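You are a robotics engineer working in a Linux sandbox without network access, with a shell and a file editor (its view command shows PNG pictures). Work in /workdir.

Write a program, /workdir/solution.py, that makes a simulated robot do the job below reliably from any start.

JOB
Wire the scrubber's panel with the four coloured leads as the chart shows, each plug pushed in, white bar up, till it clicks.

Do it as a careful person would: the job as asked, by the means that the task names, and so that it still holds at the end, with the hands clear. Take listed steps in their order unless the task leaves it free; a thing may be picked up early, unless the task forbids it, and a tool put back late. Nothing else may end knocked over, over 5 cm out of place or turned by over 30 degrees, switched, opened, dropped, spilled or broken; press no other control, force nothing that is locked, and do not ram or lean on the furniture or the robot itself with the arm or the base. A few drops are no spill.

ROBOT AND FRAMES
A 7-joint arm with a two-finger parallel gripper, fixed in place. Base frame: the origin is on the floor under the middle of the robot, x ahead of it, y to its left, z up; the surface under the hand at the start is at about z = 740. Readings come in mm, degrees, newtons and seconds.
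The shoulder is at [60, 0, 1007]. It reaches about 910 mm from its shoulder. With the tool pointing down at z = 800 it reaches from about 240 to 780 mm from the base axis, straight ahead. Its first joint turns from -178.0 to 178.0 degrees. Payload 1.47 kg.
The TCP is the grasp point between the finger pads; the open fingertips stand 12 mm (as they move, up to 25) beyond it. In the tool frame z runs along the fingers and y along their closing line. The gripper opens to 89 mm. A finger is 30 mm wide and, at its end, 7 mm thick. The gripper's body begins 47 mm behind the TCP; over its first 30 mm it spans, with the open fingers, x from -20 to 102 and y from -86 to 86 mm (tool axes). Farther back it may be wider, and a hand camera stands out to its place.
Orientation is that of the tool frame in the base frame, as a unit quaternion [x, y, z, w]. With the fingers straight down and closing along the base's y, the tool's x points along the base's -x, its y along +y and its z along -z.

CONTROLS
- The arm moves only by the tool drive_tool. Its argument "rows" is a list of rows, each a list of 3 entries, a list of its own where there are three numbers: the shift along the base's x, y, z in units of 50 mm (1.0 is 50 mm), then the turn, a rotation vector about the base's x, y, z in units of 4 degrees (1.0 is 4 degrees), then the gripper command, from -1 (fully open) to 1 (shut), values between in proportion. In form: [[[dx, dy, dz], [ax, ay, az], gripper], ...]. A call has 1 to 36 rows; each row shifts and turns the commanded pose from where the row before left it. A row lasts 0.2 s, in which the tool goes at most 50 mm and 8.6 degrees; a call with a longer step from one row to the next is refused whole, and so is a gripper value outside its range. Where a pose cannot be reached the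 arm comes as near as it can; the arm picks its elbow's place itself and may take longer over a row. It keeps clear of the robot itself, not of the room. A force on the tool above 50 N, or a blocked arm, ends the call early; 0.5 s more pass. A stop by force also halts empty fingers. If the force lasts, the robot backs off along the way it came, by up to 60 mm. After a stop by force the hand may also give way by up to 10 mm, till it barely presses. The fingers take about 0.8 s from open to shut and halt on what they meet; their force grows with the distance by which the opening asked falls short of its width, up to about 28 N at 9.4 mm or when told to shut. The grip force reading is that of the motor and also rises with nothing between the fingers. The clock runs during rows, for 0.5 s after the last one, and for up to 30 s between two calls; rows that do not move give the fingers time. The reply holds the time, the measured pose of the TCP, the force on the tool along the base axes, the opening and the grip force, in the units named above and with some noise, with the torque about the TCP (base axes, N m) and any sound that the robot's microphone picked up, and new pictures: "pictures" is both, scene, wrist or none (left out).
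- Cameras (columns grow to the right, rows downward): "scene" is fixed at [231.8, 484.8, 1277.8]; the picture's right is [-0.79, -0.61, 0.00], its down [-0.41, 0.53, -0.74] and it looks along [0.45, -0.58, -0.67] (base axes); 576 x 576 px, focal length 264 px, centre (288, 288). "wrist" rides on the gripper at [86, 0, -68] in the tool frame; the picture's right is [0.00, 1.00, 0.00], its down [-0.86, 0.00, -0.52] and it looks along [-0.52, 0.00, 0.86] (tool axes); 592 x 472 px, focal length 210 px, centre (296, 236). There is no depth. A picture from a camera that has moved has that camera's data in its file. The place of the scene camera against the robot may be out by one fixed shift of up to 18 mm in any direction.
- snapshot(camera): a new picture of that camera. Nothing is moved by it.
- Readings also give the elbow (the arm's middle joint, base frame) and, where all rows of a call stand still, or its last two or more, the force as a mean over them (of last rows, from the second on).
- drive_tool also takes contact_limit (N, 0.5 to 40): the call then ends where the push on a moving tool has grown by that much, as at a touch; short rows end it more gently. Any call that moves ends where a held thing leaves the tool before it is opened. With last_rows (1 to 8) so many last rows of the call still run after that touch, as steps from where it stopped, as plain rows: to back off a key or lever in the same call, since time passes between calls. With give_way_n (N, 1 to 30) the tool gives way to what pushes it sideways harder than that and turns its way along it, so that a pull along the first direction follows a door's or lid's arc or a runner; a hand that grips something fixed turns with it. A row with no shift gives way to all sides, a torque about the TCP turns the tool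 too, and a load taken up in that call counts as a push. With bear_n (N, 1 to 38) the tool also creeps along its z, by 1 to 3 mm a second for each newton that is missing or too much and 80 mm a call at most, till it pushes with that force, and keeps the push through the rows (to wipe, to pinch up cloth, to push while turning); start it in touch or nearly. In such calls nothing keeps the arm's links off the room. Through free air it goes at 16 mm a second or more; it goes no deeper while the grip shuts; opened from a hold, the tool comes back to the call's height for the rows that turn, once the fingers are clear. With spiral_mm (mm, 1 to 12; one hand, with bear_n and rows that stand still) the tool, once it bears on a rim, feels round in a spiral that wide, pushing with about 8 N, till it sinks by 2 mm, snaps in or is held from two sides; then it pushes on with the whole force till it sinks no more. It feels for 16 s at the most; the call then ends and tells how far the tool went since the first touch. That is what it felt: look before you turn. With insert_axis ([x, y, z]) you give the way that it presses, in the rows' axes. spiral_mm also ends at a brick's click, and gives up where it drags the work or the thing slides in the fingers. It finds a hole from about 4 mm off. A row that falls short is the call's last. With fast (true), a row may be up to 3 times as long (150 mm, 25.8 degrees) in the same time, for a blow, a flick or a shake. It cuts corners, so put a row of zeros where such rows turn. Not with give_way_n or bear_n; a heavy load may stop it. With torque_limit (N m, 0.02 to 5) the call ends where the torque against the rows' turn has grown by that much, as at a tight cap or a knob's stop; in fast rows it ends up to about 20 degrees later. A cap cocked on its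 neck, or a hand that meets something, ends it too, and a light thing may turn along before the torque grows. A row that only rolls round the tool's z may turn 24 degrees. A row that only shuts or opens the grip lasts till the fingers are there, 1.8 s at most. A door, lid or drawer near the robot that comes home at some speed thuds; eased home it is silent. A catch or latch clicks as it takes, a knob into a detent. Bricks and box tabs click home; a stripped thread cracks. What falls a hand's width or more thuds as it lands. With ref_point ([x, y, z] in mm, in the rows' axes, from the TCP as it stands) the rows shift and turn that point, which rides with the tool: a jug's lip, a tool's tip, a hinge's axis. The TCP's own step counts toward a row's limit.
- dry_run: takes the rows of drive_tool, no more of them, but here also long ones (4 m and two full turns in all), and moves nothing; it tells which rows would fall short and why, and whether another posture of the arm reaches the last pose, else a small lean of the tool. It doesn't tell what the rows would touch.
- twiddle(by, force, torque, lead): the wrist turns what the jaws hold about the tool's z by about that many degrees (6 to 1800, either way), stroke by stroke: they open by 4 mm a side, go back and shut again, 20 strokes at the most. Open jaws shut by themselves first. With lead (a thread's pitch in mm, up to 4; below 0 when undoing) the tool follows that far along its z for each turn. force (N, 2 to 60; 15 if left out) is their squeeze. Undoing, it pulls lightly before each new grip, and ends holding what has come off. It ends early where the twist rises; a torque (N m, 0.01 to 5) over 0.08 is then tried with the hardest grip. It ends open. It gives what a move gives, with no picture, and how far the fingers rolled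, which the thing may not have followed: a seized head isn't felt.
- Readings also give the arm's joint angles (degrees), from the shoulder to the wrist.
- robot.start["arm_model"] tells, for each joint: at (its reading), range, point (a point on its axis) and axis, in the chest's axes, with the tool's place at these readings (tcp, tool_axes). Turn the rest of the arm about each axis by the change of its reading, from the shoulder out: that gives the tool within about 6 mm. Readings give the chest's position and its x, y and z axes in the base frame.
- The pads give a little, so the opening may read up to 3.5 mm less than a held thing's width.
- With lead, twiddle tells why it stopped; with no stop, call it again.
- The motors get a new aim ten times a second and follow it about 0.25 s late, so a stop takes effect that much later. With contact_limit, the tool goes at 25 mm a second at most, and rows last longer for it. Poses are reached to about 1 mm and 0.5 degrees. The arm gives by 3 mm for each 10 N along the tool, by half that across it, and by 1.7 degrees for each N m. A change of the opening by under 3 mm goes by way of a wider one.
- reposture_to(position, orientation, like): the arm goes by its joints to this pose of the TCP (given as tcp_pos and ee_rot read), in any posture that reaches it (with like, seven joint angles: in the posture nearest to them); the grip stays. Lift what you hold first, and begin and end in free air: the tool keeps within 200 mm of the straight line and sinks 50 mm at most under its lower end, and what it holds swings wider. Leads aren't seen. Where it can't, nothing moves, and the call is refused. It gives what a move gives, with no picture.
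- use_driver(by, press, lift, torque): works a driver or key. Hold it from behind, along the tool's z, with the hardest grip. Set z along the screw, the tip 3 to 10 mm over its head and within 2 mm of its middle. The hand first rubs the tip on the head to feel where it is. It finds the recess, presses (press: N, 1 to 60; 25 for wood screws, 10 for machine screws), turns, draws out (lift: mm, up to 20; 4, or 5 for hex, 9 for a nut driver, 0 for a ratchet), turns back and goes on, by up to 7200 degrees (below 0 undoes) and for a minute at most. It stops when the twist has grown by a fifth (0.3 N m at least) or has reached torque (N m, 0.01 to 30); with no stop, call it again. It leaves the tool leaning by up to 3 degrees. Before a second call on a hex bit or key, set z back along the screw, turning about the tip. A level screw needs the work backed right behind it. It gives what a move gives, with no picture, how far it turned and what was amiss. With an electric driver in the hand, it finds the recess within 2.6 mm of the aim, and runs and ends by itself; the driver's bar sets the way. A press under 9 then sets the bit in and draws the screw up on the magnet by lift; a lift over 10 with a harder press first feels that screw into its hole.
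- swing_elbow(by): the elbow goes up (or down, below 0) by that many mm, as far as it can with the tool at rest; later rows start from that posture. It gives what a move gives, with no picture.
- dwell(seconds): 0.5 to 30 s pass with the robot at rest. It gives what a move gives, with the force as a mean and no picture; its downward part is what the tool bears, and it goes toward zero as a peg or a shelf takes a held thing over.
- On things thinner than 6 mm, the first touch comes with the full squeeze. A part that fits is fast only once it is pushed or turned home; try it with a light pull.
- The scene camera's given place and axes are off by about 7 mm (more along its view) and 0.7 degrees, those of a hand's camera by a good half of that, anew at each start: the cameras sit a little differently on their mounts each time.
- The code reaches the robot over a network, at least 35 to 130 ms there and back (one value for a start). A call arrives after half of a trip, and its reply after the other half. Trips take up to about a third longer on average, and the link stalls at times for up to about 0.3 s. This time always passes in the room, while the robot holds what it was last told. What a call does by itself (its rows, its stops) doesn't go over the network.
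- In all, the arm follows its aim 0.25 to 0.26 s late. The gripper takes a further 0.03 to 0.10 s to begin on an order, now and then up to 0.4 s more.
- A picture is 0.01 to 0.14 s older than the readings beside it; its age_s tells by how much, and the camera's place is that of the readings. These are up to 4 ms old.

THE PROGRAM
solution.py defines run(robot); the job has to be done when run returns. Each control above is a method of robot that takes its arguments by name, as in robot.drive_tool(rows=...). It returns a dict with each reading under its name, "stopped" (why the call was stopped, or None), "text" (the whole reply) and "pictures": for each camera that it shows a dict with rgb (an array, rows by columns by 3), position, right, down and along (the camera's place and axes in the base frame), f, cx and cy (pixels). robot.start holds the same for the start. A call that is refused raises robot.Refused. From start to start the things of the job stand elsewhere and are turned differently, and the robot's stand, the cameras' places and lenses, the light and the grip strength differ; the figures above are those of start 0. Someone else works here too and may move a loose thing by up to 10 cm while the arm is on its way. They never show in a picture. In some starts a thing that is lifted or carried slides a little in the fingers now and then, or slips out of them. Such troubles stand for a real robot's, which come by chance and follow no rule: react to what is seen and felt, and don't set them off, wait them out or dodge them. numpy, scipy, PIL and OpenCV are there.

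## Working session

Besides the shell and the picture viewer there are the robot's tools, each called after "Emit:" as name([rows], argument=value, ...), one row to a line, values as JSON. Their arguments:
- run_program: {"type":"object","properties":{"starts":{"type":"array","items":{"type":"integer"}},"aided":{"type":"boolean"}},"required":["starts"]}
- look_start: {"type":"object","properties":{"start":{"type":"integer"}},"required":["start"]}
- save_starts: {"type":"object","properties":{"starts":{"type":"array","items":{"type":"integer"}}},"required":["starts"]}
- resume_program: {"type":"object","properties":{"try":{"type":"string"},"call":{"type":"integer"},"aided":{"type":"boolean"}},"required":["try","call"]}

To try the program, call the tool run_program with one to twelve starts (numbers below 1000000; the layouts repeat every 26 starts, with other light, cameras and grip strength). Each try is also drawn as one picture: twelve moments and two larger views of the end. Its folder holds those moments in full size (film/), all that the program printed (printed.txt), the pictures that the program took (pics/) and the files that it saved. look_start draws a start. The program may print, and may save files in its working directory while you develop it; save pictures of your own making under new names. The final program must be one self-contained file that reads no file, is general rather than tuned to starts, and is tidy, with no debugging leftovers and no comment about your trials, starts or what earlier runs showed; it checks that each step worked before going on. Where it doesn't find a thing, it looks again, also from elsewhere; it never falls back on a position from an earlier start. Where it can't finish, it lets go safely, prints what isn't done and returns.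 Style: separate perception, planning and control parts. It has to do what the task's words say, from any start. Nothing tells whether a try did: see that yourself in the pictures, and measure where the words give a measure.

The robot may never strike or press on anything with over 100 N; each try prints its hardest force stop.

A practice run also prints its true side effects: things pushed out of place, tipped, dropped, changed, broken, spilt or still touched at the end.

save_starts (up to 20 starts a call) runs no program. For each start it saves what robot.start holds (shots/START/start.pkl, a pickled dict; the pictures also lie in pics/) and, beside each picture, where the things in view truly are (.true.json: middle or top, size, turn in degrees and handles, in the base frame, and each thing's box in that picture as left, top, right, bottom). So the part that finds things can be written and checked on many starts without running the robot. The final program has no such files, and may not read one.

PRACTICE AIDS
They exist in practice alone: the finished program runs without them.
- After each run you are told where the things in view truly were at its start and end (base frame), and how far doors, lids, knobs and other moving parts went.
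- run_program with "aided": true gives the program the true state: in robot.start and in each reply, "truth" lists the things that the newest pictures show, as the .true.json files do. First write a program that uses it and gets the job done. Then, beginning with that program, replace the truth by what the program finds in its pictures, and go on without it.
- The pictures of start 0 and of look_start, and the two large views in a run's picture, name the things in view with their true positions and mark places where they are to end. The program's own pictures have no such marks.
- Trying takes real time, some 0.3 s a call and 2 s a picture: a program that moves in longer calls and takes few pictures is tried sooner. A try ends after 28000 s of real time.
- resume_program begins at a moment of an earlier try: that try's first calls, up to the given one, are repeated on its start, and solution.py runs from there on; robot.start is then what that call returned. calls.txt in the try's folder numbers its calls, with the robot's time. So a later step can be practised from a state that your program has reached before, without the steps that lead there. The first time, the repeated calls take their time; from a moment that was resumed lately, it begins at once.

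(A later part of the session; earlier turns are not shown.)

```bash
cd /workdir && cat src/c_plugs.py
```

```text
# ---- Plugs ---------------------------------------------------------------------------

def plug_parts():
    """The convex parts of a plug, each as its corner points."""
    back, front, wide, high, bevel = PLUG_BACK, PLUG_FRONT, PLUG_HALF_WIDTH, PLUG_HALF_HEIGHT, 1.2
    full = [(back, front), (-wide, wide), (-high, high)]
    inset = [(low + bevel, top - bevel) for low, top in full]
    body = [corners(*(full[k] if k == axis else inset[k] for k in range(3))) for axis in range(3)]

    def rings(*sections):
        angles = np.arange(8) * np.pi / 4
        return np.array([(x, r * np.cos(a), r * np.sin(a)) for x, r in sections for a in angles])

    parts = {
        "body": np.concatenate(body),
        "nose": corners((front, PLUG_TIP), (-8.4, 8.4), (-5.4, 5.4)),
        "rib": corners((front, PLUG_TIP), (-2.5, 2.5), (5.0, 7.8)),
        "bar": corners((0.5, front), (-2.5, 2.5), (high + 0.2,)),
        "boot": rings((back, 4.8), (PLUG_TAIL, 3.4)),
        "cable": rings((PLUG_TAIL, 2.3), (PLUG_TAIL - 10, 2.3)),
    }
    for axis, side in itertools.product(range(3), (0, 1)):
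        parts[axis, side] = corners(*((full[k][side],) if k == axis else full[k] for k in range(3)))
    return parts


PLUG_PARTS = plug_parts()


class Patch:
    """The piece of a picture around one plug, to be compared with drawings of a plug."""

    # What the layers of a drawing are expected to hold of the lead's colour and of grey:
    # background, the body's three faces in sight, bar, black parts, cable.
    EXPECTED = np.array([[0, 0.85], [0.8, 0], [0.8, 0], [0.8, 0], [0, 1.3], [0, 0.3], [0.85, 0]])
    FIRMNESS = np.array([0.3, 0.02, 0.02, 0.02, 0.2, 1.0, 0.05])

    def __init__(self, view, colour, middle, on_table=True, in_hand=False):
        """Only on the table is the background plain; elsewhere little but the colour counts."""
        self.view, self.weights = view, np.array([1.0, 0.6 if on_table else 0.05])
        radius = 36.0 if on_table else 30.0
        ball = middle + radius * corners(*[(-0.62, 0.62)] * 3)
        outline = view.project(np.concatenate([ball, middle + radius * np.r_[np.eye(3), -np.eye(3)]]))
        inside = np.zeros(view.grey.shape, np.uint8)
        cv2.fillConvexPoly(inside, cv2.convexHull(np.clip(outline, -999, 1999).astype(np.int32)), 1)
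        stride = max(1, int(np.sqrt(inside.sum() / 1500)))
        foreign = sum(mask for name, mask in view.leads.items() if name != colour).astype(np.uint8)
        usable = (inside > 0) & (cv2.dilate(foreign, np.ones((5, 5), np.uint8)) == 0)
        rows, columns = np.nonzero((usable if in_hand else usable & view.free)[::stride, ::stride])
        self.pixels = np.stack([columns, rows], axis=1) * float(stride)
        smooth = cv2.GaussianBlur(view.tint, (0, 0), 0.5 * stride)[::stride, ::stride]
        basis = np.stack([COLOURS[colour], np.ones(3)])
        self.content = smooth[rows, columns] @ np.linalg.pinv(basis)
        self.blur = 0.55 * np.hypot(0.8, 0.5 * stride)
        self.area = max(len(rows), 1)
        self.firmness = self.FIRMNESS * self.area * (0.04 if on_table else 0.002)

    def _cover(self, outline):
        hull = cv2.convexHull(outline.astype(np.float32))[:, 0].astype(float)
        if len(hull) < 3:
            return np.zeros(len(self.pixels))
        normal = (np.roll(hull, -1, axis=0) - hull)[:, ::-1] * [1, -1]
        normal /= np.linalg.norm(normal, axis=1, keepdims=True)
        outside = (normal @ self.pixels.T - (hull * normal).sum(axis=1)[:, None]).max(axis=0)
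        return 0.5 - 0.5 * np.tanh(outside / (2 * self.blur))

    def draw(self, plug):
        """How much of each pixel each layer covers, with the plug at this pose."""
        camera = inverse(plug) @ self.view.camera
        eye = camera[:3, 3]

        def cover(part):
            return self._cover(self.view.project(PLUG_PARTS[part], camera))

        layers = np.zeros((len(self.EXPECTED), len(self.pixels)))
        layers[0] = 1

        def paint(layer, share):
            layers[:] *= 1 - share
            layers[layer] += share

        def paint_end(front):
            if front:
                paint(5, np.maximum(cover("nose"), cover("rib")))
            else:
                paint(6, cover("cable"))
                paint(5, cover("boot"))

        in_front = {True: eye[0] > PLUG_FRONT, False: eye[0] < PLUG_BACK}
        for front in (True, False):
            if not in_front[front]:
                paint_end(front)
        shown = [in_front[True] or in_front[False], abs(eye[1]) > PLUG_HALF_WIDTH,
                 abs(eye[2]) > PLUG_HALF_HEIGHT]
        faces = np.array([(cover((axis, int(eye[axis] > 0))) + 1e-4) * shown[axis] for axis in range(3)])
        body = cover("body")
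        layers *= 1 - body
        layers[1:4] += body * faces / (faces.sum(axis=0) + 1e-9)
        if eye[2] > PLUG_HALF_HEIGHT:
            paint(4, cover("bar"))
        for front in (True, False):
            if in_front[front]:
                paint_end(front)
        return layers

    def misfit(self, plug):
        """The difference between the picture and the best shading of a plug at this pose."""
        layers = self.draw(plug)
        system = layers @ layers.T + np.diag(self.firmness)
        change = np.linalg.solve(system, layers @ (self.content - layers.T @ self.EXPECTED))
        errors = np.concatenate([layers.T @ (self.EXPECTED + change) - self.content,
                                 np.sqrt(self.firmness)[:, None] * change]) * self.weights
        return (errors / np.sqrt(1 + np.abs(errors) / 0.3)).ravel()

    def blank_cost(self):
        """What is left unexplained if there is no plug at all."""
        errors = (self.content - [0, np.median(self.content[:, 1])]) * self.weights
        return (errors ** 2 / (1 + np.abs(errors) / 0.3)).sum()


def refine_plug(patches, start, freedom, rounds=8, pivot=0.0):
    """Adjusts a plug's pose to the patches. Returns the pose and what is left unexplained.

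    freedom tells how far each of the six ways to move (in the plug's frame) may plausibly go;
    it turns about the point that lies pivot ahead of its middle.
    """
    free = np.flatnonzero(freedom)
    stiffness = 0.35 / np.asarray(freedom, float)[free]
    probe = np.array([0.2, 0.2, 0.2, 0.8, 0.8, 0.8])[free]
    ahead, back = start @ pose([pivot, 0, 0]), pose([-pivot, 0, 0])

    def place(x):
        step = np.zeros(6)
        step[free] = x
        return ahead @ nudge(step) @ back

    def misfit(x):
        return np.concatenate([patch.misfit(place(x)) for patch in patches] + [stiffness * x])

    x = np.zeros(len(free))
    errors = misfit(x)
    for _ in range(rounds):
        slopes = np.stack([(misfit(x + step) - errors) / step.sum() for step in np.diag(probe)], axis=1)
        step = -np.linalg.lstsq(slopes, errors, rcond=None)[0]
        trials = [(x + gain * step, misfit(x + gain * step)) for gain in (1.0, 2.0)]
        better = min(trials, key=lambda trial: trial[1] @ trial[1])
        if better[1] @ better[1] > 0.9995 * (errors @ errors):
            break
        x, errors = better
    return place(x), float(errors @ errors)


@dataclass(eq=False)
class Plug:
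    colour: str
    pose: np.ndarray
    match: float        # the share of the picture's contrast there that a plug explains

    @property
    def place(self):
        return self.pose[:3, 3]

    @property
    def vague(self):
        """Whether little more than its place is known."""
        return self.match < (0.66 if self.upright else 0.75)

    @property
    def roll(self):
        return np.degrees(np.arctan2(self.pose[2, 1], self.pose[2, 2]))

    @property
    def pitch(self):
        return np.degrees(np.arcsin(self.pose[2, 0]))

    @property
    def upright(self):
        return abs(self.roll) < 45 and abs(self.pitch) < 30

    @property
    def tilt(self):
        """The roll away from the nearest of its faces; zero if too small to be told."""
        tilt = (self.roll + 45) % 90 - 45
        return tilt if abs(tilt) > 6 else 0.0

    @property
    def half_height(self):
        return PLUG_HALF_WIDTH if 45 < abs(self.roll) < 135 else PLUG_HALF_HEIGHT

    @property
    def propped(self):
        """Whether something lies under it."""
        return self.place[2] > self.half_height + 2 or self.tilt != 0 or abs(self.pitch) > 6


def patches_of(views, colour, middle, on_table=True, others=()):
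    """The patches of those views that show this spot, the best first, with other plugs left out."""
    near = middle + corners((-14, 14), (-14, 14), (0,))
    views = [view for view in views if view.sees(view.project(near)[None]).all()]
    views.sort(key=lambda view: np.linalg.norm(view.camera[:3, 3] - middle))
    patches = [Patch(view.without(bulk_of(others)), colour, middle, on_table) for view in views[:3]]
    return [patch for patch in patches if patch.area > 100]


def bulk_of(plugs):
    """Convex solids that hide plugs at these poses."""
    return [transform(plug, 1.15 * PLUG_PARTS[part]) for plug in plugs for part in ("body", "nose", "boot")]


def freedom_for(patches):
    """One view cannot tell a plug's height."""
    return [15, 15, 15, 40, 40, 40] if len(patches) > 1 else [15, 15, 1, 5, 5, 40]


def fit_plug(patches, colour, start):
    """The plug that explains the patches best; it lies flat unless they clearly say otherwise."""
    fit, cost = refine_plug(patches, start, freedom_for(patches))
    if fit[2, 2] > 0.95 and fit[2, 3] < 2 * PLUG_HALF_HEIGHT:
        flat, flat_cost = refine_plug(patches, pose([*fit[:2, 3], PLUG_HALF_HEIGHT], heading(fit)), [15, 15, 0.6, 0, 0, 40])
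        if flat_cost < (1.1 if len(patches) > 1 else 1.3) * cost:
            fit, cost = flat, flat_cost
    return Plug(colour, fit, 1 - cost / sum(patch.blank_cost() for patch in patches))


def measure_plug(views, colour, middle, known=(), others=()):
    """Fits a plug, lying any way up, to what the views show around this spot.

    A plug that the last look showed there is tried first, as it may not have moved.
    """
    patches = patches_of(views, colour, middle, others=others)
    if len(patches) < (2 if middle[2] > PLUG_HALF_WIDTH + 2 else 1):
        return None
    for plug in known:
        if plug.colour == colour and plug.match > 0.8 and np.linalg.norm(plug.place - middle) < 12:
            again = fit_plug(patches, colour, plug.pose)
            if again.match > max(0.8, plug.match - 0.04) and np.allclose(again.pose[:3, :3], plug.pose[:3, :3], atol=0.1):
                return again
    guesses = []
    for roll in (0, 90, -90, 180) + (45, -45) * int(middle[2] > PLUG_HALF_WIDTH + 2):
        height = PLUG_HALF_WIDTH if abs(roll) == 90 else PLUG_HALF_HEIGHT
        poses = [pose([*middle[:2], max(height, middle[2])], yaw, 0, roll) for yaw in range(0, 360, 20)]
        start = min(poses, key=lambda guess: (patches[0].misfit(guess) ** 2).sum())
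        guesses += [start] if roll else [start, start @ pose(yaw=180)]
    rough = [refine_plug(patches[:2], guess, freedom_for(patches), rounds=3) for guess in guesses]
    rough.sort(key=lambda fit: fit[1])
    close = [fit[0] for fit in rough[:3] if fit[1] < 1.3 * rough[0][1]]
    return max((fit_plug(patches, colour, guess) for guess in close), key=lambda plug: plug.match)


def coloured_blobs(views, colour, height):
    """Places at this height over the table where this colour is as thick as a plug, the plainest first.

    Each comes with the step from it to either end of its blob.
    """
    grid = plane_grid(HeightMap.XS, HeightMap.YS, height)
    disc = cv2.getStructuringElement(cv2.MORPH_ELLIPSE, (11, 11)).astype(np.float32)
    total, weight = np.zeros(grid.shape[:2]), np.zeros(grid.shape[:2])
    for view in views:
        pixels, eye = view.project(grid), view.camera[:3, 3]
        behind = eye + (grid - eye) * eye[2] / (eye[2] - height)
        nearness = (200 / np.linalg.norm(grid - eye, axis=2)) ** 6
        nearness *= cv2.filter2D(view.read(view.free, pixels), -1, disc / disc.sum()) > 0.7
        nearness *= (behind[..., 0] > TABLE_FRONT) & (np.abs(behind[..., 1]) < TABLE_HALF_WIDTH)
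        total += nearness * cv2.filter2D(view.read(view.leads[colour] & view.free, pixels), -1, disc / disc.sum())
        weight += nearness
    thickness = cv2.GaussianBlur(total / (weight + 1e-4), (0, 0), 2.0) * HeightMap.open_table()
    thick, blobs = grid[thickness > 0.36], []
    while thickness.max() > 0.36 and len(blobs) < 5:
        row, column = np.unravel_index(thickness.argmax(), thickness.shape)
        blobs.append((grid[row, column], thick[np.linalg.norm(thick - grid[row, column], axis=1) < 55]))
        cv2.circle(thickness, (int(column), int(row)), 10, 0, -1)
    return blobs


def measure_pair(views, colour, blob):
    """Fits two plugs that lie side by side to a blob, each with the other one left out."""
    middle = blob.mean(axis=0)
    _, spread, axes = np.linalg.svd(blob - middle, full_matrices=False)
    step = axes[0] * max(10.0, 0.9 * spread[0] / np.sqrt(len(blob)))
    places, plugs = [middle + step, middle - step], [None, Plug(colour, pose(middle - step), 0.0)]
    for index in (0, 1, 0):
        plugs[index] = measure_plug(views, colour, places[index], others=[plugs[1 - index].pose])
        if plugs[index] is None:
            return []
        places[index] = plugs[index].place
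    return plugs if distance(plugs[0].pose, plugs[1].pose) > 14 else []


def find_plugs(views, colour, count, seated, known=()):
    """Up to count loose plugs of this colour: on the table, or else hanging on cables above it."""
    views = [view.without(bulk_of(socket_pose(socket) for socket in seated)) for view in views]
    found = []
    for height in (PLUG_HALF_HEIGHT, 24.0, 42.0):
        for index, (spot, blob) in enumerate(coloured_blobs(views, colour, height)):
            sure = [plug for plug in found if plug.match > 0.74]
            if len(sure) >= count:
                return sure[:count]
            if any(np.linalg.norm((plug.place - spot)[:2]) < 12 + 0.7 * abs(plug.place[2] - height) for plug in sure):
                continue
            plugs = [measure_plug(views, colour, spot, known, [plug.pose for plug in sure])]
            if count > 1 and not sure and not index and plugs[0] and plugs[0].match < 0.74:
                plugs += measure_pair(views, colour, blob)
            for plug in plugs:
                if plug and plug.match > 0.4 and plug.place[2] > 4:
                    rivals = [other for other in found if distance(plug.pose, other.pose) < 14 + 10 * other.vague]
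                    if all(plug.match > other.match for other in rivals):
                        found = sorted([other for other in found if other not in rivals] + [plug], key=lambda p: -p.match)
    found = found[:count]
    if len(found) == 2 and distance(found[0].pose, found[1].pose) < 60:
        for index, plug in enumerate(found):
            patches = patches_of(views, colour, plug.place, others=[found[1 - index].pose])
            found[index] = fit_plug(patches, colour, plug.pose) if patches else plug
    return found


def find_seated(views, wiring):
    """For each socket that is well in sight: the plug of its colour that sticks in it, or None."""
    found = {}
    for socket, colour in enumerate(wiring):
        home = socket_pose(socket)
        near = [view for view in views if distance(view.camera, home) < 330]
        patches = patches_of(near, colour, home[:3, 3] - [4, 0, 0], on_table=False)[:2]
        if not patches:
            continue
        found[socket] = None
        if (patches[0].content[:, 0] > 0.25).mean() > 0.05:
            fits = [refine_plug(patches, shifted(home, [x, 0, 0]), [10, 0.5, 0.2, 0, 2, 0], pivot=18) for x in (0, -8)]
            fit, cost = min(fits, key=lambda fit: fit[1])
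            plug = Plug(colour, fit, 1 - cost / sum(patch.blank_cost() for patch in patches))
            offset = plug.place - home[:3, 3]
            log("      socket", socket, offset.round(1), round(plug.pitch, 1), "match", round(plug.match, 2), len(patches))
            if plug.match > 0.6 + 0.018 * max(0, -offset[0] - 2) and -13 < offset[0] < 4 and np.abs(offset[1:]).max() < 4:
                found[socket] = plug
    return found


def measure_held(view, colour, hand, expected):
    """The pose, in the hand's frame, of the plug between the fingers; None if there is none.

    One picture tells the plug's bearing well, but its distance and pitch only roughly. So the
    distance stays as expected, and so does the pitch unless it has clearly changed.
    """
    patch = Patch(view, colour, transform(hand, expected[:3, 3]), on_table=False, in_hand=True)
    if (patch.content[:, 0] > 0.25).mean() < 0.04:
        return None
    starts = [hand @ expected @ pose([x, 0, z]) for x, z in ((0, 0), (4, 3), (-4, -4))]
    fits = [refine_plug([patch], start, [15, 1, 15, 0, 40, 0]) for start in starts]
    seen = inverse(hand) @ min(fits, key=lambda fit: fit[1])[0]
    eye = transform(inverse(hand), view.camera[:3, 3])
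    sight = (seen[:3, 3] - eye) / np.linalg.norm(seen[:3, 3] - eye)
    turn = np.degrees(Rotation.from_matrix(seen[:3, :3] @ expected[:3, :3].T).magnitude())
    log("   in hand: off", (seen[:3, 3] - expected[:3, 3]).round(1), "pitch", round(Plug("", seen, 0).pitch - Plug("", expected, 0).pitch, 1))
    held = (seen if turn > 8 else expected).copy()
    held[:3, 3] = eye + sight * ((expected[:3, 3] - eye) @ sight)
    return held


def held_by_touch(held, hand, error):
    """Slides a held plug's pose along the camera's line of sight, so that its x changes by error."""
    sight = held[:3, 3] - CAMERA_IN_HAND
    return shifted(held, sight * np.clip(error, -6, 6) / (hand[0, :3] @ sight))


# ---- What lies on the table ----------------------------------------------------------

class HeightMap:
    """Heights above the table around the panel's front, in cells of 2 mm."""

    XS, YS = np.arange(-400.0, 200, 2), np.arange(-620.0, 620, 2)

    def __init__(self, heights=None):
        self.heights = np.zeros((len(self.XS), len(self.YS)), np.float32) if heights is None else heights

    @classmethod
    def open_table(cls):
        """Marks the cells before and beside the panel."""
        return cls.XS[:, None] < np.where(np.abs(cls.YS) < 345, 10, 110)

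    def cells(self, points):
        return (np.asarray(points)[..., :2] - [self.XS[0], self.YS[0]]) / 2

    def at(self, points):
        cells = np.round(self.cells(points)).astype(int)
        return self.heights[np.clip(cells[..., 0], 0, len(self.XS) - 1),
                            np.clip(cells[..., 1], 0, len(self.YS) - 1)]

    def outline(self, points):
        mask = np.zeros(self.heights.shape, np.uint8)
        hull = cv2.convexHull(np.round(self.cells(points)[:, ::-1] * 16).astype(np.int32))
        return cv2.fillConvexPoly(mask, hull, 1, shift=4) > 0

    def add(self, points):
        """Adds a convex solid, given by its corners, with all that is under it."""
        inside = self.outline(points)
        self.heights[inside] = np.maximum(self.heights[inside], points[:, 2].max())


def colour_codes(view):
    """For each pixel: 0 if the hand hides it, 1 if it shows no lead, else 2 + the lead's index."""
    codes = view.free.astype(np.uint8)
    for grow in (3, 1):
        for index, mask in enumerate(view.leads.values()):
            codes[(cv2.dilate(mask.astype(np.uint8), np.ones((grow, grow), np.uint8)) > 0) & view.free] = 2 + index
    return codes


def map_leads(views):
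    """Where each lead lies and how high: a place is taken where all views agree on its colour."""
    levels = np.arange(-9.0, 58, 3)
    xs = HeightMap.XS[HeightMap.XS < 110]
    votes = np.zeros((1 + len(COLOURS), len(levels), len(xs), len(HeightMap.YS)), np.uint8)
    for view in views:
        codes = colour_codes(view)
        near = np.flatnonzero(np.abs(HeightMap.YS - view.camera[1, 3]) < 1.3 * view.camera[2, 3])
        for index, level in enumerate(levels):
            pixels = np.clip(view.project(plane_grid(xs, HeightMap.YS[near], level)), -9, 9999)
            seen = cv2.remap(codes, pixels.astype(np.float32), None, cv2.INTER_NEAREST)
            for code, count in enumerate(votes[:, index], start=1):
                count[:, near[0]:near[-1] + 1] += seen == code
    possible = (votes[0] == 0) & HeightMap.open_table()[:len(xs)]
    maps = {}
    for name, count in zip(COLOURS, votes[1:]):
        taken = possible & (count > 1)
        pieces, _ = ndimage.label(taken, np.ones((3, 3, 3)))
        for label, box in enumerate(ndimage.find_objects(pieces), start=1):
            afloat = levels[box[0].start] > 6
            if afloat and max(side.stop - side.start for side in box[1:]) < 12:
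                taken[box] &= pieces[box] != label
        middle = np.tensordot(levels.astype(np.float32), taken, 1) / np.maximum(taken.sum(axis=0), 1)
        glimpsed = (possible & (count == 1))[np.searchsorted(levels, 3)]
        maps[name] = HeightMap()
        maps[name].heights[:len(xs)] = np.where(taken.any(axis=0) & (middle > -4), np.maximum(middle + 2, 4), 4 * glimpsed)
    return maps


def trace_cable(lead, plug, length=140.0, step=6.0):
    """Poses along the cable from this plug's tail on, each with its x axis toward the plug."""
    if plug.vague:
        guesses = (Plug(plug.colour, pose(plug.place, yaw), 1.0) for yaw in range(0, 360, 20))
        return max((trace_cable(lead, guess, length, step) for guess in guesses),
                   key=lambda course: distance(course[:12][-1], plug.pose) if course else 0)
    support = HeightMap(cv2.GaussianBlur((lead.heights > 0).astype(np.float32), (0, 0), 1.2))
    point, yaw = transform(plug.pose, [PLUG_TAIL, 0, 0]), heading(plug.pose)
    turns = np.arange(-30.0, 31, 5)
    course, unseen = [], []
    while len(course) * step < length and len(unseen) < 4:
        scores = sum(support.at(point - ahead * step * direction(yaw + turns)) for ahead in (1, 1.5, 2)) / 3
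        yaw += turns[(scores - 0.003 * np.abs(turns)).argmax()]
        point = point - step * direction(yaw)
        unseen.append(pose([*point[:2], max(lead.at(point), 4) - 2], yaw))
        if support.at(point) > 0.3:
            course, unseen = course + unseen, []
    return course
```

```bash
cd /workdir && cat src/d_planning.py
```

```text
# ======================================================================================
# Planning
# ======================================================================================

CARRY_Z = 70.0          # a carried plug passes over those that are already in
HAUL_Z = 165.0          # a cable held this high lifts a plug that hung over the table's edge clear
SAFE_Z = 150.0          # at this height the hand passes over the whole panel
LEAD_SPAN = 340.0       # how far apart a lead's plugs may be without a pull on its cable
NOSE_UP = 3.0           # how far a plug's nose is raised as it meets the socket
DETOUR = 10.0           # the cost of handling a plug once more before it can be put in


class Reach:
    """What the arm can reach.

    The last joint's stop lies just where the camera faces the robot, so the wrist is always
    wound to one side (+1 or -1) of it, and gets only a little past the stop by swinging the elbow.
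    """

    UPPER_ARM, FOREARM, FOREARM_KINK, WRIST_OFFSET, WRIST_TO_TCP = 297.7, 351.2, 12.75, 76.0, 247.0

    def __init__(self, panel, side):
        self.panel, self.side = panel, side
        self.shoulder = transform(inverse(panel), SHOULDER)

    def slack(self, hand, side):
        """Positive if the arm reaches this pose with room to spare; in about degrees."""
        turns = -side * np.radians(np.arange(8.0, 150, 6))
        outward = np.outer(np.cos(turns), hand[:3, 0]) + np.outer(np.sin(turns), hand[:3, 1])
        arm = hand[:3, 3] + self.WRIST_TO_TCP * hand[:3, 2] - self.WRIST_OFFSET * outward - self.shoulder
        length = np.linalg.norm(arm, axis=1)
        cosine = (self.FOREARM ** 2 + length ** 2 - self.UPPER_ARM ** 2) / (2 * self.FOREARM * length)
        swing = np.degrees(np.arccos(np.clip(cosine, -1, 1))) + self.FOREARM_KINK
        across = (np.cross(outward, hand[:3, 2]) * arm).sum(axis=1)
        needed = np.abs(np.degrees(np.arctan2(across, (outward * arm).sum(axis=1))))
        return np.minimum.reduce([0.82 * swing - needed, (638 - length) / 2, (length - 200) / 2]).max()

    def choose_side(self, hands):
        """The side that serves all these poses best, and its cost (infinite if neither does)."""
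        costs = {}
        for side in (self.side, -self.side):
            slack = min(self.slack(hand, side) for hand in hands)
            costs[side] = np.inf if slack <= 0 else 0.4 * max(0, 6 - slack) + 0.5 * (side != self.side)
        side = min(costs, key=costs.get)
        return side, costs[side]

    def bearing(self, place):
        """The direction from the shoulder to this place."""
        offset = place - self.shoulder
        return np.degrees(np.arctan2(offset[1], offset[0]))

    def overhead(self, hand, side):
        """This pose at the safe height, and drawn toward the shoulder if that is too far out."""
        lifted = shifted(hand, [0, 0, max(0, SAFE_Z - hand[2, 3])])
        inward = -direction(self.bearing(hand[:3, 3]))
        choices = [shifted(lifted, back * inward) for back in range(0, 61, 15)]
        return next((choice for choice in choices if self.slack(choice, side) > 2), lifted)

    def viewpoint(self, camera, yaw, pitch):
        """A pose of the hand that brings the camera as nearly as can be to this place and turn."""
        bearing = self.bearing(camera)
        toward = np.sign(wrap(bearing + 30 * self.side - yaw))
        changes = itertools.product(range(0, 121, 6), range(0, 31, 6), range(-80, 241, 40))
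        for turn, lean, nearer in sorted(changes, key=lambda c: c[0] + 2 * c[1] + abs(c[2])):
            hand = pose(camera - nearer * direction(bearing), yaw + toward * turn, pitch + lean) @ pose(-CAMERA_IN_HAND)
            if self.slack(hand, self.side) > 3:
                return hand
        return None


# ---- What is in the way --------------------------------------------------------------

@functools.lru_cache(maxsize=None)
def hand_underside(gap):
    """Points all over the undersides of the hand's parts, and points between the fingertips."""
    body = [((-22, 22), (-gap / 2 - 54, gap / 2 + 54), (42,)), ((-104, -20), (-28, 28), (46,)),
            ((-60, 60), (-60, 60), (85,)), ((-100, 100), (-100, 100), (190,))]
    points = []
    for (x0, x1), (y0, y1), (z, *_) in finger_boxes(gap) + body:
        step = 2.5 if z < -10 else 6.0 if z < 50 else 20.0
        xs, ys = (np.linspace(a, b, int((b - a) / step) + 2) for a, b in ((x0, x1), (y0, y1)))
        points.append(plane_grid(xs, ys, z).reshape(-1, 3))
    between = plane_grid(np.linspace(-15, 15, 13), np.linspace(-gap / 2, gap / 2, 13), -FINGER_LENGTH)
    return np.concatenate(points), between.reshape(-1, 3)


def backed_off(hand):
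    """The pose from which the fingers slide down over what they are to hold."""
    return shifted(hand, 22 * np.cross(direction(heading(hand)), hand[:3, 1]))


def plug_outline(plug, margin=0.0):
    """Corner points around a plug, from its tip to its tail."""
    wide, high = PLUG_HALF_WIDTH + margin, PLUG_HALF_HEIGHT
    return transform(plug, np.concatenate([
        corners((PLUG_BACK - margin, PLUG_TIP + margin), (-wide, wide), (-high, high)),
        corners((PLUG_TAIL - margin,), (-3 - margin, 3 + margin), (0,))]))


@functools.lru_cache(maxsize=None)
def panel_heights():
    panel = HeightMap()
    panel.add(corners((1, 200), (-344, 344), (7,)))
    panel.add(corners((LABEL_X - 3, 200), (-333, 333), (92,)))
    panel.add(corners((48, 200), (-333, 333), (140,)))
    panel.add(corners((170, 200), (-720, 720), (400,)))
    for y in SOCKET_Y:
        panel.add(corners((-1, LABEL_X), (y - 17, y + 17), (SOCKET_Z + 15,)))
    return panel.heights


def brink(spot):
    """The cost of leaving something at this pose for its being near the table's front edge."""
    return (max(0, TABLE_FRONT + 100 - spot[0, 3]) / 20) ** 3


@dataclass
class Table:
    """All that one look along the panel has shown."""
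    leads: dict         # colour: HeightMap
    loose: list         # plugs on the table
    seated: dict        # socket: the plug in it

    def anchored(self, colour):
        """Whether both ends of this lead are in their sockets."""
        return sum(plug.colour == colour for plug in self.seated.values()) == 2


class Surroundings:
    """What is in the hand's way when it handles one plug: solid things, and cables that give."""

    def __init__(self, table, plug):
        self.table, self.plug = table, plug
        self.solid = HeightMap(panel_heights().copy())
        for other in table.loose + list(table.seated.values()):
            if other is not plug:
                self.solid.add(plug_outline(other.pose, 0.5))
        self.own_cable = trace_cable(table.leads[plug.colour], plug)
        own = table.leads[plug.colour].heights.copy()
        own[self.solid.outline(plug_outline(plug.pose, 6))] = 0
        for piece in [plug.pose @ pose([PLUG_TAIL - 6, 0, 0])] + self.own_cable:
            own[self.solid.outline(transform(piece, corners((-7, 7), (-7, 7), (0,))))] = 0
        others = [lead.heights for colour, lead in table.leads.items() if colour != plug.colour]
        self.cables = HeightMap(np.maximum.reduce(others + [own]))
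        self.loops = HeightMap(sum((lead.heights for colour, lead in table.leads.items() if table.anchored(colour)),
                                   HeightMap().heights))

    def collides(self, hand, gap):
        """Whether the hand meets something solid at this pose or on its way straight down to it."""
        points = transform(hand, hand_underside(gap)[0])
        return bool((self.solid.at(points) > points[:, 2]).any())

    def snag(self, hand, gap):
        """The cost of the cables that the hand would press down or catch between its fingers."""
        if self.collides(hand, gap) or self.collides(backed_off(hand), gap):
            return np.inf
        pressed, caught = (np.maximum(self.cables.at(points) - points[:, 2] - 1, 0)
                           for points in (transform(hand, part) for part in hand_underside(gap)))
        return 0.3 * (np.minimum(pressed / 4, 1) + pressed / 20).sum() + 0.9 * np.minimum(caught / 4, 1).sum()

    def hooks(self, hands):
        """Whether the fingers, going through these poses, catch a lead that is in at both ends."""
        tips = np.concatenate([transform(hand, hand_underside(22.0)[1]) for hand in hands])
        return (self.loops.at(tips) > np.maximum(tips[:, 2] - 2, 0)).sum() > 4

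    def cover(self):
        """The cost of the cables that would be lifted with the plug."""
        top = plane_grid(np.arange(PLUG_TAIL - 6, PLUG_TIP, 2.5), np.arange(-7.5, 8, 2.5), 0).reshape(-1, 3)
        on_body = top[:, 0] > PLUG_BACK
        any_cable, loop = (cables.at(transform(self.plug.pose, top)) > self.plug.place[2] + np.where(on_body, 7, 3)
                           for cables in (self.cables, self.loops))
        return (any_cable * np.where(on_body, 1.2, 0.4) + 0.8 * loop).sum()

    def burden(self):
        """The cost of the other plugs that lie on this one's cable and would be scooped up by it."""
        lead, cost = self.table.leads[self.plug.colour], 0.0
        for other in self.table.loose:
            if other.colour != self.plug.colour and other.propped:
                heights = lead.heights[lead.outline(plug_outline(other.pose, 9))]
                if ((heights > 0) & (heights < other.place[2] + 4)).sum() > 5:
                    cost += DETOUR * np.clip(2 - distance(other.pose, self.plug.pose) / 130, 0.2, 1.2)
        return cost

    def clutter(self, spot):
        """The cost of having a plug lie at this pose."""
        points = transform(spot, plane_grid(np.arange(-30.0, 31, 4), np.arange(-28.0, 29, 4), 0).reshape(-1, 3))
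        return 0.3 * (self.solid.at(points) > 0).sum() + 0.012 * self.cables.at(points).sum() + brink(spot)


# ---- Grasps --------------------------------------------------------------------------

@dataclass
class Grasp:
    plug: Plug
    hand: np.ndarray
    gap: float          # the opening with which the fingers come down
    cost: float
    part: str           # where the fingers go: "body", "boot" or "cable"
    proper: bool = False    # whether the plug can be pushed home with this grasp

    def held(self):
        """The plug's pose in the hand once the fingers have squared its body."""
        held = inverse(self.hand) @ self.plug.pose
        forward = held[:3, 0] * [1, 0, 1] / np.hypot(held[0, 0], held[2, 0])
        side = np.abs(held[1, 1:3]).argmax()
        across = np.array([0.0, np.sign(held[1, 1 + side]), 0.0])
        axes = [across, np.cross(forward, across)] if side == 0 else [np.cross(across, forward), across]
        held[:3, :3], held[1, 3] = np.stack([forward] + axes, axis=1), 0
        return held

    def carrying(self, start, goal):
        """Poses of the hand that take the plug from under the sockets, up, along the panel, and down."""
        beneath = max(0, plug_outline(start)[:, 0].max() + 7) if abs(start[1, 3]) < SOCKET_Y[0] + 45 else 0
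        freed = shifted(start, [-beneath, 0, 3])
        lifted, over = (shifted(end, [0, 0, max(CARRY_Z - end[2, 3], 15)]) for end in (freed, goal))
        away = [shifted(end, [min(0, -60 - end[0, 3]), 0, 0]) for end in (lifted, over)]
        return [plug @ inverse(self.held) for plug in (freed, lifted, *away, over, goal)]


def hand_astride(place, yaw, gap, front, below, floor, lean=0.0, roll=0.0):
    """The hand astride a line through this place.

    Its fingers reach front past the place and below under it, but stay floor above the table.
    """
    axes = pose(yaw=yaw, roll=roll)[:3, :3]
    hand = pose(place, yaw, 0, roll) @ pose(pitch=lean)
    wide = gap / 2 + FINGER_THICKNESS
    tips = corners((-FINGER_HALF_WIDTH, FINGER_HALF_WIDTH), (-wide, wide), (-FINGER_LENGTH,))
    local = transform(pose(pitch=lean), tips)
    hand = shifted(hand, axes @ [front - local[:, 0].max(), 0, -below - local[:, 2].min()])
    return shifted(hand, axes[:, 2] * max(0, floor - transform(hand, tips)[:, 2].min()) / axes[2, 2])


def body_grasps(around, rolls=(0,)):
    """The ways to take a plug by its body that hit nothing solid, the best first."""
    plug = around.plug
    if plug.vague:
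        return []
    pitch = plug.pitch if abs(plug.pitch) > 6 else 0.0
    rooms = ((14, 0), (9, 1), (5, 4))
    fronts = ((9.5, 0), (5, 1.5), (0, 4), (-6, 8), (18, 3), (28, 8))
    postures = ((0, 0), (0, 8), (0, 14), (0, 20), (180, 0))
    found = []
    for (room, room_cost), (front, front_cost), (back, lean), roll, tip in itertools.product(
            rooms, fronts, postures, {plug.tilt + roll for roll in rolls} | {plug.tilt / 2}, (1.5, 6.0)):
        askew = abs(roll - plug.tilt)
        if (lean > 10 or askew) and (tip > 2 or front < 5):
            continue
        gap = room + (22.0 if plug.half_height == PLUG_HALF_HEIGHT else 16.0)
        sense = -1 if back else 1
        hand = hand_astride(plug.place, heading(plug.pose) + back, gap, front, plug.half_height + 1 - tip, tip,
                            lean + sense * pitch, sense * roll)
        shallow = max(0, -transform(inverse(hand), plug.place)[2] - FINGER_LENGTH + 2.5)
        cost = room_cost + front_cost + 0.4 * (tip - 1.5) + 0.1 * lean + 0.3 * askew + 1.5 * shallow + around.snag(hand, gap)
        proper = plug.upright and not back and 0 <= front < 10 and askew < 5
        found.append(Grasp(plug, hand, gap, cost, "body", proper))
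    return sorted((grasp for grasp in found if grasp.cost < np.inf), key=lambda grasp: grasp.cost)


def cable_grasps(around):
    """The ways to take a plug's cable that hit nothing solid, the best first.

    A cable's height is only roughly known, so it is best to reach far below it.
    """
    found = []
    for index, piece in list(enumerate(around.own_cable))[2::2]:
        depths = [(22, 0), (8, 4)] if piece[2, 3] > 10 else [(22, 0)]
        for gap, back, roll, (below, risk) in itertools.product((22.0, 14.0), (0, 180), (0, -10, 10), depths):
            hand = hand_astride(piece[:3, 3], heading(piece) + back, gap, FINGER_HALF_WIDTH, below, 0.3, 0, roll)
            cost = 2 + 0.25 * index + 0.3 * (22 - gap) + 0.5 * abs(roll) + 2 * bool(back) + risk
            found.append(Grasp(around.plug, hand, gap, cost + around.snag(hand, gap), "cable"))
    return sorted((grasp for grasp in found if grasp.cost < np.inf), key=lambda grasp: grasp.cost)


# ---- Steps ---------------------------------------------------------------------------

@dataclass
class Errand:
    """A loose plug, the socket that it is meant for, and the pose of its lead's other plug."""
    plug: Plug
    socket: int
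    partner: np.ndarray
    anchored: bool = False      # whether that other plug is in its socket


@dataclass
class Step:
    """Take hold and follow a path; then push the plug into a socket, or just let go."""
    kind: str
    grasp: Grasp
    path: list
    side: int
    cost: float
    socket: int = None
    further: tuple = ()     # poses after the path that the arm has to reach in order to push


def cheapest(steps):
    return min((step for step in steps if step and step.cost < np.inf), key=lambda step: step.cost, default=None)


def before_socket(socket):
    """The pose from which a plug is pushed in. Its nose points a little up, as the push tips it down."""
    return socket_pose(socket) @ pose([PLUG_TIP - 21, 0, 0.6], pitch=NOSE_UP) @ pose([-PLUG_TIP, 0, 0])


def sprung_back(spot, anchor):
    """How a plug laid at this pose comes to lie, as the cable from its seated partner turns it."""
    chord = (spot - anchor)[:2, 3]
    bow = np.clip(103 - 0.22 * np.linalg.norm(chord), 0, 90)
    return pose(spot[:3, 3], np.degrees(np.arctan2(chord[1], chord[0])) - np.sign(chord[1]) * bow)


class Planner:
    """Chooses the next step from what lies on the table."""

    def __init__(self, reach, table, wiring, tried):
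        """tried holds the earlier steps that did not bring a plug home; their like is avoided."""
        self.reach, self.table, self.wiring, self.tried = reach, table, wiring, tried

    def step(self, kind, grasp, path, cost, socket=None, further=()):
        """Makes a step, and adds the costs of its grasp and of reaching it all."""
        side, strain = self.reach.choose_side([grasp.hand, shifted(grasp.hand, [0, 0, 70]), *path[-2:], *further])
        for old in self.tried:
            if (old.kind, old.grasp.part) == (kind, grasp.part) and distance(old.grasp.plug.pose, grasp.plug.pose) < 25:
                same_grasp = np.abs(old.grasp.hand - grasp.hand)[:3].dot([30, 30, 30, 1]).max() < 4
                cost += 2 + 3 * same_grasp + 2 * (distance(old.path[-1], path[-1]) < 40)
        return Step(kind, grasp, path, side, cost + grasp.cost + strain, socket, tuple(further))

    def insertion(self, around, grasps, socket):
        """The best of these grasps with which the arm also reaches the socket."""
        best = None
        for grasp in grasps:
            if grasp.proper and (best is None or grasp.cost < best.cost):
                entered, beyond = (shifted(socket_pose(socket), [x, 0, 0]) @ inverse(grasp.held) for x in (-3, 8))
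                if not around.collides(entered, 22.0):
                    path = grasp.carrying(grasp.plug.pose, before_socket(socket))
                    best = cheapest([best, self.step("insert", grasp, path, 0, socket, [beyond])])
        return best

    def presses(self, socket):
        return sum(old.kind == "press" and old.socket == socket for old in self.tried)

    def pressing(self, socket):
        """Pushing a plug that sticks in its socket home, with the fingertips astride its boot."""
        if self.presses(socket) > 3:
            return None
        plug, gap, steps = self.table.seated[socket], 13.0, []
        around, home = Surroundings(self.table, plug), socket_pose(socket)
        for lean in (4, 10, 16, 22):
            pressed = hand_astride(home[:3, 3], 0, gap, PLUG_BACK, 1, 0, lean)
            hand = shifted(pressed, [min(plug.place[0] - home[0, 3], -3) - 6, 0, 0])
            grasp = Grasp(plug, hand, gap, 0.1 * lean + around.snag(hand, gap), "boot")
            steps.append(self.step("press", grasp, [pressed], 0, socket, [shifted(pressed, [8, 0, 0])]))
        return cheapest(steps)

    def putting_down(self, grasp, start):
        """The path that lays a plug, which is held at this pose before a socket, on a free place near by."""
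        around, paths = Surroundings(self.table, grasp.plug), []
        for x, y in itertools.product(range(-160, -59, 20), range(-100, 101, 20)):
            spot = pose([x, start[1, 3] + y, PLUG_HALF_HEIGHT + 1.5])
            path = grasp.carrying(start, spot)
            strain = max(0, 3 - self.reach.slack(path[-1], self.reach.side))
            paths.append((around.clutter(spot) + 0.015 * distance(spot, start) + strain, path))
        return min(paths, key=lambda path: path[0])[1]

    def prospect(self, errand, around, spot):
        """The cost of having the plug lie at this pose, from where it has to be put in later.

        A cable from a seated plug that is left in a hairpin would spring out over the table's edge.
        """
        hairpin = 0.0
        if errand.anchored:
            hairpin = max(0, 150 - abs(spot[1, 3] - errand.partner[1, 3])) * max(0, -80 - spot[0, 3]) / 400
            spot = sprung_back(spot, errand.partner)
        plug = Plug(errand.plug.colour, spot, 1.0)
        hands = {lean: hand_astride(plug.place, heading(spot), 36, 9.5, 7.5, 1.5, lean) for lean in (0, 14, 20)}
        grasps = [Grasp(plug, hand, 36, 0.1 * lean, "body", True) for lean, hand in hands.items()]
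        onward = self.insertion(around, grasps, errand.socket)
        far = distance(spot, socket_pose(errand.socket))
        taut = max(0, distance(spot, errand.partner) - LEAD_SPAN)
        return around.clutter(spot) + (onward.cost if onward else DETOUR) + 0.01 * far + 0.1 * taut + hairpin

    def laying(self, errand, around, grasps):
        """Carrying the plug to a free place.

        One that does not lie bar up is let go half turned over; its cable does the rest.
        """
        plug = errand.plug
        face = 90 * round(plug.roll / 90)
        releases = [(3.5 - turn / 10, pose([0, 0, 12], roll=face - turn * np.sign(face))) for turn in (35, 10)]
        releases = releases if face else [(0, pose([0, 0, 1.5]))]
        spots = [pose([x, SOCKET_Y[errand.socket] + y, PLUG_HALF_HEIGHT], yaw) for x, y, yaw in
                 itertools.product(range(-220, -69, 30), range(-150, 151, 30), range(-45, 46, 15))]
        side_of_partner = np.sign(plug.place[1] - errand.partner[1, 3])
        spots = [spot for spot in spots if (spot[1, 3] - errand.partner[1, 3]) * side_of_partner > 50]
        spots.sort(key=lambda spot: around.clutter(spot) + 0.01 * distance(spot, plug.pose) + 0.02 * abs(heading(spot)))
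        spots = sorted(((self.prospect(errand, around, spot), spot) for spot in spots[:80]), key=lambda s: s[0])
        best = None
        for grasp in grasps if spots else ():
            if best and grasp.cost + spots[0][0] >= best.cost:
                break
            if self.reach.choose_side([grasp.hand])[1] < np.inf:
                for (cost, spot), (extra, release) in itertools.product(spots[:30], releases):
                    path = grasp.carrying(plug.pose, spot @ release)
                    best = cheapest([best, self.step("lay", grasp, path, cost + extra)])
        return best

    def dragging(self, errand, around, grasps):
        """Drawing the plug backward over the table, by its body or its cable, from under other things."""
        plug = errand.plug
        grasps = [grasp for grasp in grasps if self.reach.choose_side([grasp.hand])[1] < np.inf]
        grasps = sorted(grasps, key=lambda grasp: grasp.cost)[:8]
        yaw = heading(around.own_cable[0] if plug.vague and around.own_cable else plug.pose)
        steps = []
        for turn, length in itertools.product(range(-90, 91, 30), (45, 75, 105)) if grasps else ():
            way = -direction(yaw + turn)
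            spot = pose([*(plug.place + length * way)[:2], PLUG_HALF_HEIGHT], yaw)
            outlook = self.prospect(errand, around, spot) + 0.02 * abs(turn) + 0.01 * length
            for grasp in grasps:
                sweep = [shifted(grasp.hand, back * way + [0, 0, 5]) for back in range(0, length + 1, 15)]
                hanging = max(0, transform(grasp.hand, hand_underside(grasp.gap)[0])[:, 2].min() - 8)
                cost = 0.15 * sum(around.snag(hand, 22.0 if grasp.part == "body" else 5.0) for hand in sweep[1:])
                cost += outlook + 2 * DETOUR * around.hooks(sweep[1:]) + 0.5 * brink(sweep[-1])
                path = [sweep[0], sweep[-1], shifted(sweep[-1], [0, 0, -4 - hanging])]
                steps.append(self.step("drag", grasp, path, cost))
        return cheapest(steps)

    def hauling(self, anchor, socket):
        """Fetching a plug that hangs over the table's edge, by the cable from its seated partner.

        The plug is lifted and lands before its socket; the hand draws back as it lays the cable down.
        """
        course = trace_cable(self.table.leads[anchor.colour], anchor, 300)
        course = [piece for piece in course if TABLE_FRONT + 5 < piece[0, 3] < TABLE_FRONT + 30]
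        if not course:
            return None
        end = Plug(anchor.colour, course[-1] @ pose([PLUG_TAIL, 0, 0], 180), 1.0)
        raised = shifted(end.pose, 0.3 * (anchor.place - end.place) * [1, 1, 0] + [0, 0, HAUL_Z - end.place[2]])
        toward, steps = np.sign(SOCKET_Y[socket] - anchor.place[1]), []
        for grasp, turn in itertools.product(cable_grasps(Surroundings(self.table, end))[:12], (100, 80, 60)):
            swing = ((-200, 105, HAUL_Z, turn / 2), (-100, 185, HAUL_Z, turn), (-215, 130, 14, turn), (-215, 130, 4, turn))
            path = [raised] + [pose([x, anchor.place[1] + toward * y, z], 180 - toward * yaw) for x, y, z, yaw in swing]
            steps.append(self.step("haul", grasp, [piece @ inverse(grasp.held) for piece in path], 0.1 * (100 - turn)))
        return cheapest(steps)

    def remedy(self, errand, around):
        """A step that makes it easier to put this plug in."""
        grasps = body_grasps(around, rolls=(0, -8, 8, -15, 15))
        drag = self.dragging(errand, around, grasps + cable_grasps(around))
        lay = self.laying(errand, around, grasps)
        if drag:
            drag.cost += 2.0 if errand.plug.upright else DETOUR
        if lay:
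            lay.cost += around.cover() + around.burden()
        return cheapest([drag, lay])

    def errands(self):
        """Gives each loose plug its socket, left to left, so that no lead gets a loop."""
        errands = []
        for colour in COLOURS:
            sockets = [socket for socket, wanted in enumerate(self.wiring) if wanted == colour]
            empty = [socket for socket in sockets if socket not in self.table.seated]
            loose = [plug for plug in self.table.loose if plug.colour == colour]
            loose.sort(key=lambda plug: -transform(plug.pose, [-70, 0, 0])[1])
            if len(loose) == len(empty) == 2:
                errands += [Errand(loose[0], empty[0], loose[1].pose), Errand(loose[1], empty[1], loose[0].pose)]
            elif loose and empty:
                socket = min(empty, key=lambda socket: abs(SOCKET_Y[socket] - loose[0].place[1]))
                errands.append(Errand(loose[0], socket, socket_pose(sum(sockets) - socket), len(empty) == 1))
        return errands

    def next_step(self):
        """The most promising step for the plugs that are not in, or None."""
        errands = self.errands()
        lost = set(range(len(SOCKET_Y))) - set(self.table.seated) - {errand.socket for errand in errands}
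        options, best = [], cheapest(self.hauling(anchor, socket) for socket in lost
                                     for anchor in self.table.seated.values() if anchor.colour == self.wiring[socket])
        for errand, regret in zip(errands, regrets(errands)):
            around = Surroundings(self.table, errand.plug)
            step = self.insertion(around, body_grasps(around), errand.socket)
            log("      option", errand.plug.colour, errand.socket, "regret %.1f cover %.1f burden %.1f" % (regret, around.cover(), around.burden()), step and round(float(step.cost), 1))
            if step:
                step.cost += regret + around.cover() + around.burden()
            options.append((regret, errand, around))
            best = cheapest([best, step])
        for regret, errand, around in sorted(options, key=lambda option: option[0]):
            if best is None or best.cost > DETOUR + regret + 3:
                step = self.remedy(errand, around)
                log("      remedy", errand.plug.colour, errand.socket, step and (step.kind, step.grasp.part, round(float(step.cost), 1)))
                if step:
                    step.cost = DETOUR + regret + 0.6 * step.cost
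                best = cheapest([best, step])
        return best


# ---- The order of the plugs ----------------------------------------------------------

def cable_course(one, other):
    """Points of a curve along which a cable will roughly lie, with its plugs at these poses."""
    t = np.linspace(0, 1, 40)[:, None]
    for bulge in range(300, 0, -15):
        a, b, c, d = (transform(plug, [PLUG_TAIL - back, 0, 0])[:2]
                      for plug, back in ((one, 0), (one, bulge), (other, bulge), (other, 0)))
        points = (1 - t) ** 3 * a + 3 * (1 - t) ** 2 * t * b + 3 * (1 - t) * t ** 2 * c + t ** 3 * d
        if np.linalg.norm(np.diff(points, axis=0), axis=1).sum() < CABLE_LENGTH - 10:
            break
    return points


def regrets(errands):
    """For each errand: how much more trouble is to be expected in all if it is done first.

    Trouble comes where a plug is carried past its partner (a loop), where it drags its partner
    along, and where a cable comes to lie across a plug that has yet to be taken.
    """
    everything = frozenset(range(len(errands)))
    leads = {frozenset(i for i in everything if errands[i].plug.colour == colour) for colour in COLOURS}

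    @functools.lru_cache(maxsize=None)
    def covering(moved):
        first, *second = (errands[i] for i in moved)
        course = cable_course(socket_pose(first.socket), socket_pose(second[0].socket) if second else first.partner)
        gaps = [np.linalg.norm(course - errand.plug.place[:2], axis=1).min() for errand in errands]
        return DETOUR * (1.8 if second or first.anchored else 1.0) * np.exp(-(np.array(gaps) / 30) ** 2)

    def trouble(index, done):
        errand, cost = errands[index], 0.0
        for lead in leads:
            if lead & done and index not in lead:
                cost += covering(lead & done)[index]
            elif index in lead and len(lead - done) == 2:
                start, goal = (y - errand.partner[1, 3] for y in (errand.plug.place[1], SOCKET_Y[errand.socket]))
                cost += 3 * DETOUR * np.clip((20 - goal * np.sign(start)) / 50, 0, 1)
                cost += 0.03 * max(0, distance(socket_pose(errand.socket), errand.partner) - LEAD_SPAN)
        return cost

    @functools.lru_cache(maxsize=None)
    def still_to_come(done):
        return min((trouble(i, done) + still_to_come(done | {i}) for i in everything - done), default=0.0)

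    nothing = frozenset()
    return [trouble(i, nothing) + still_to_come(frozenset([i])) - still_to_come(nothing) for i in range(len(errands))]
```

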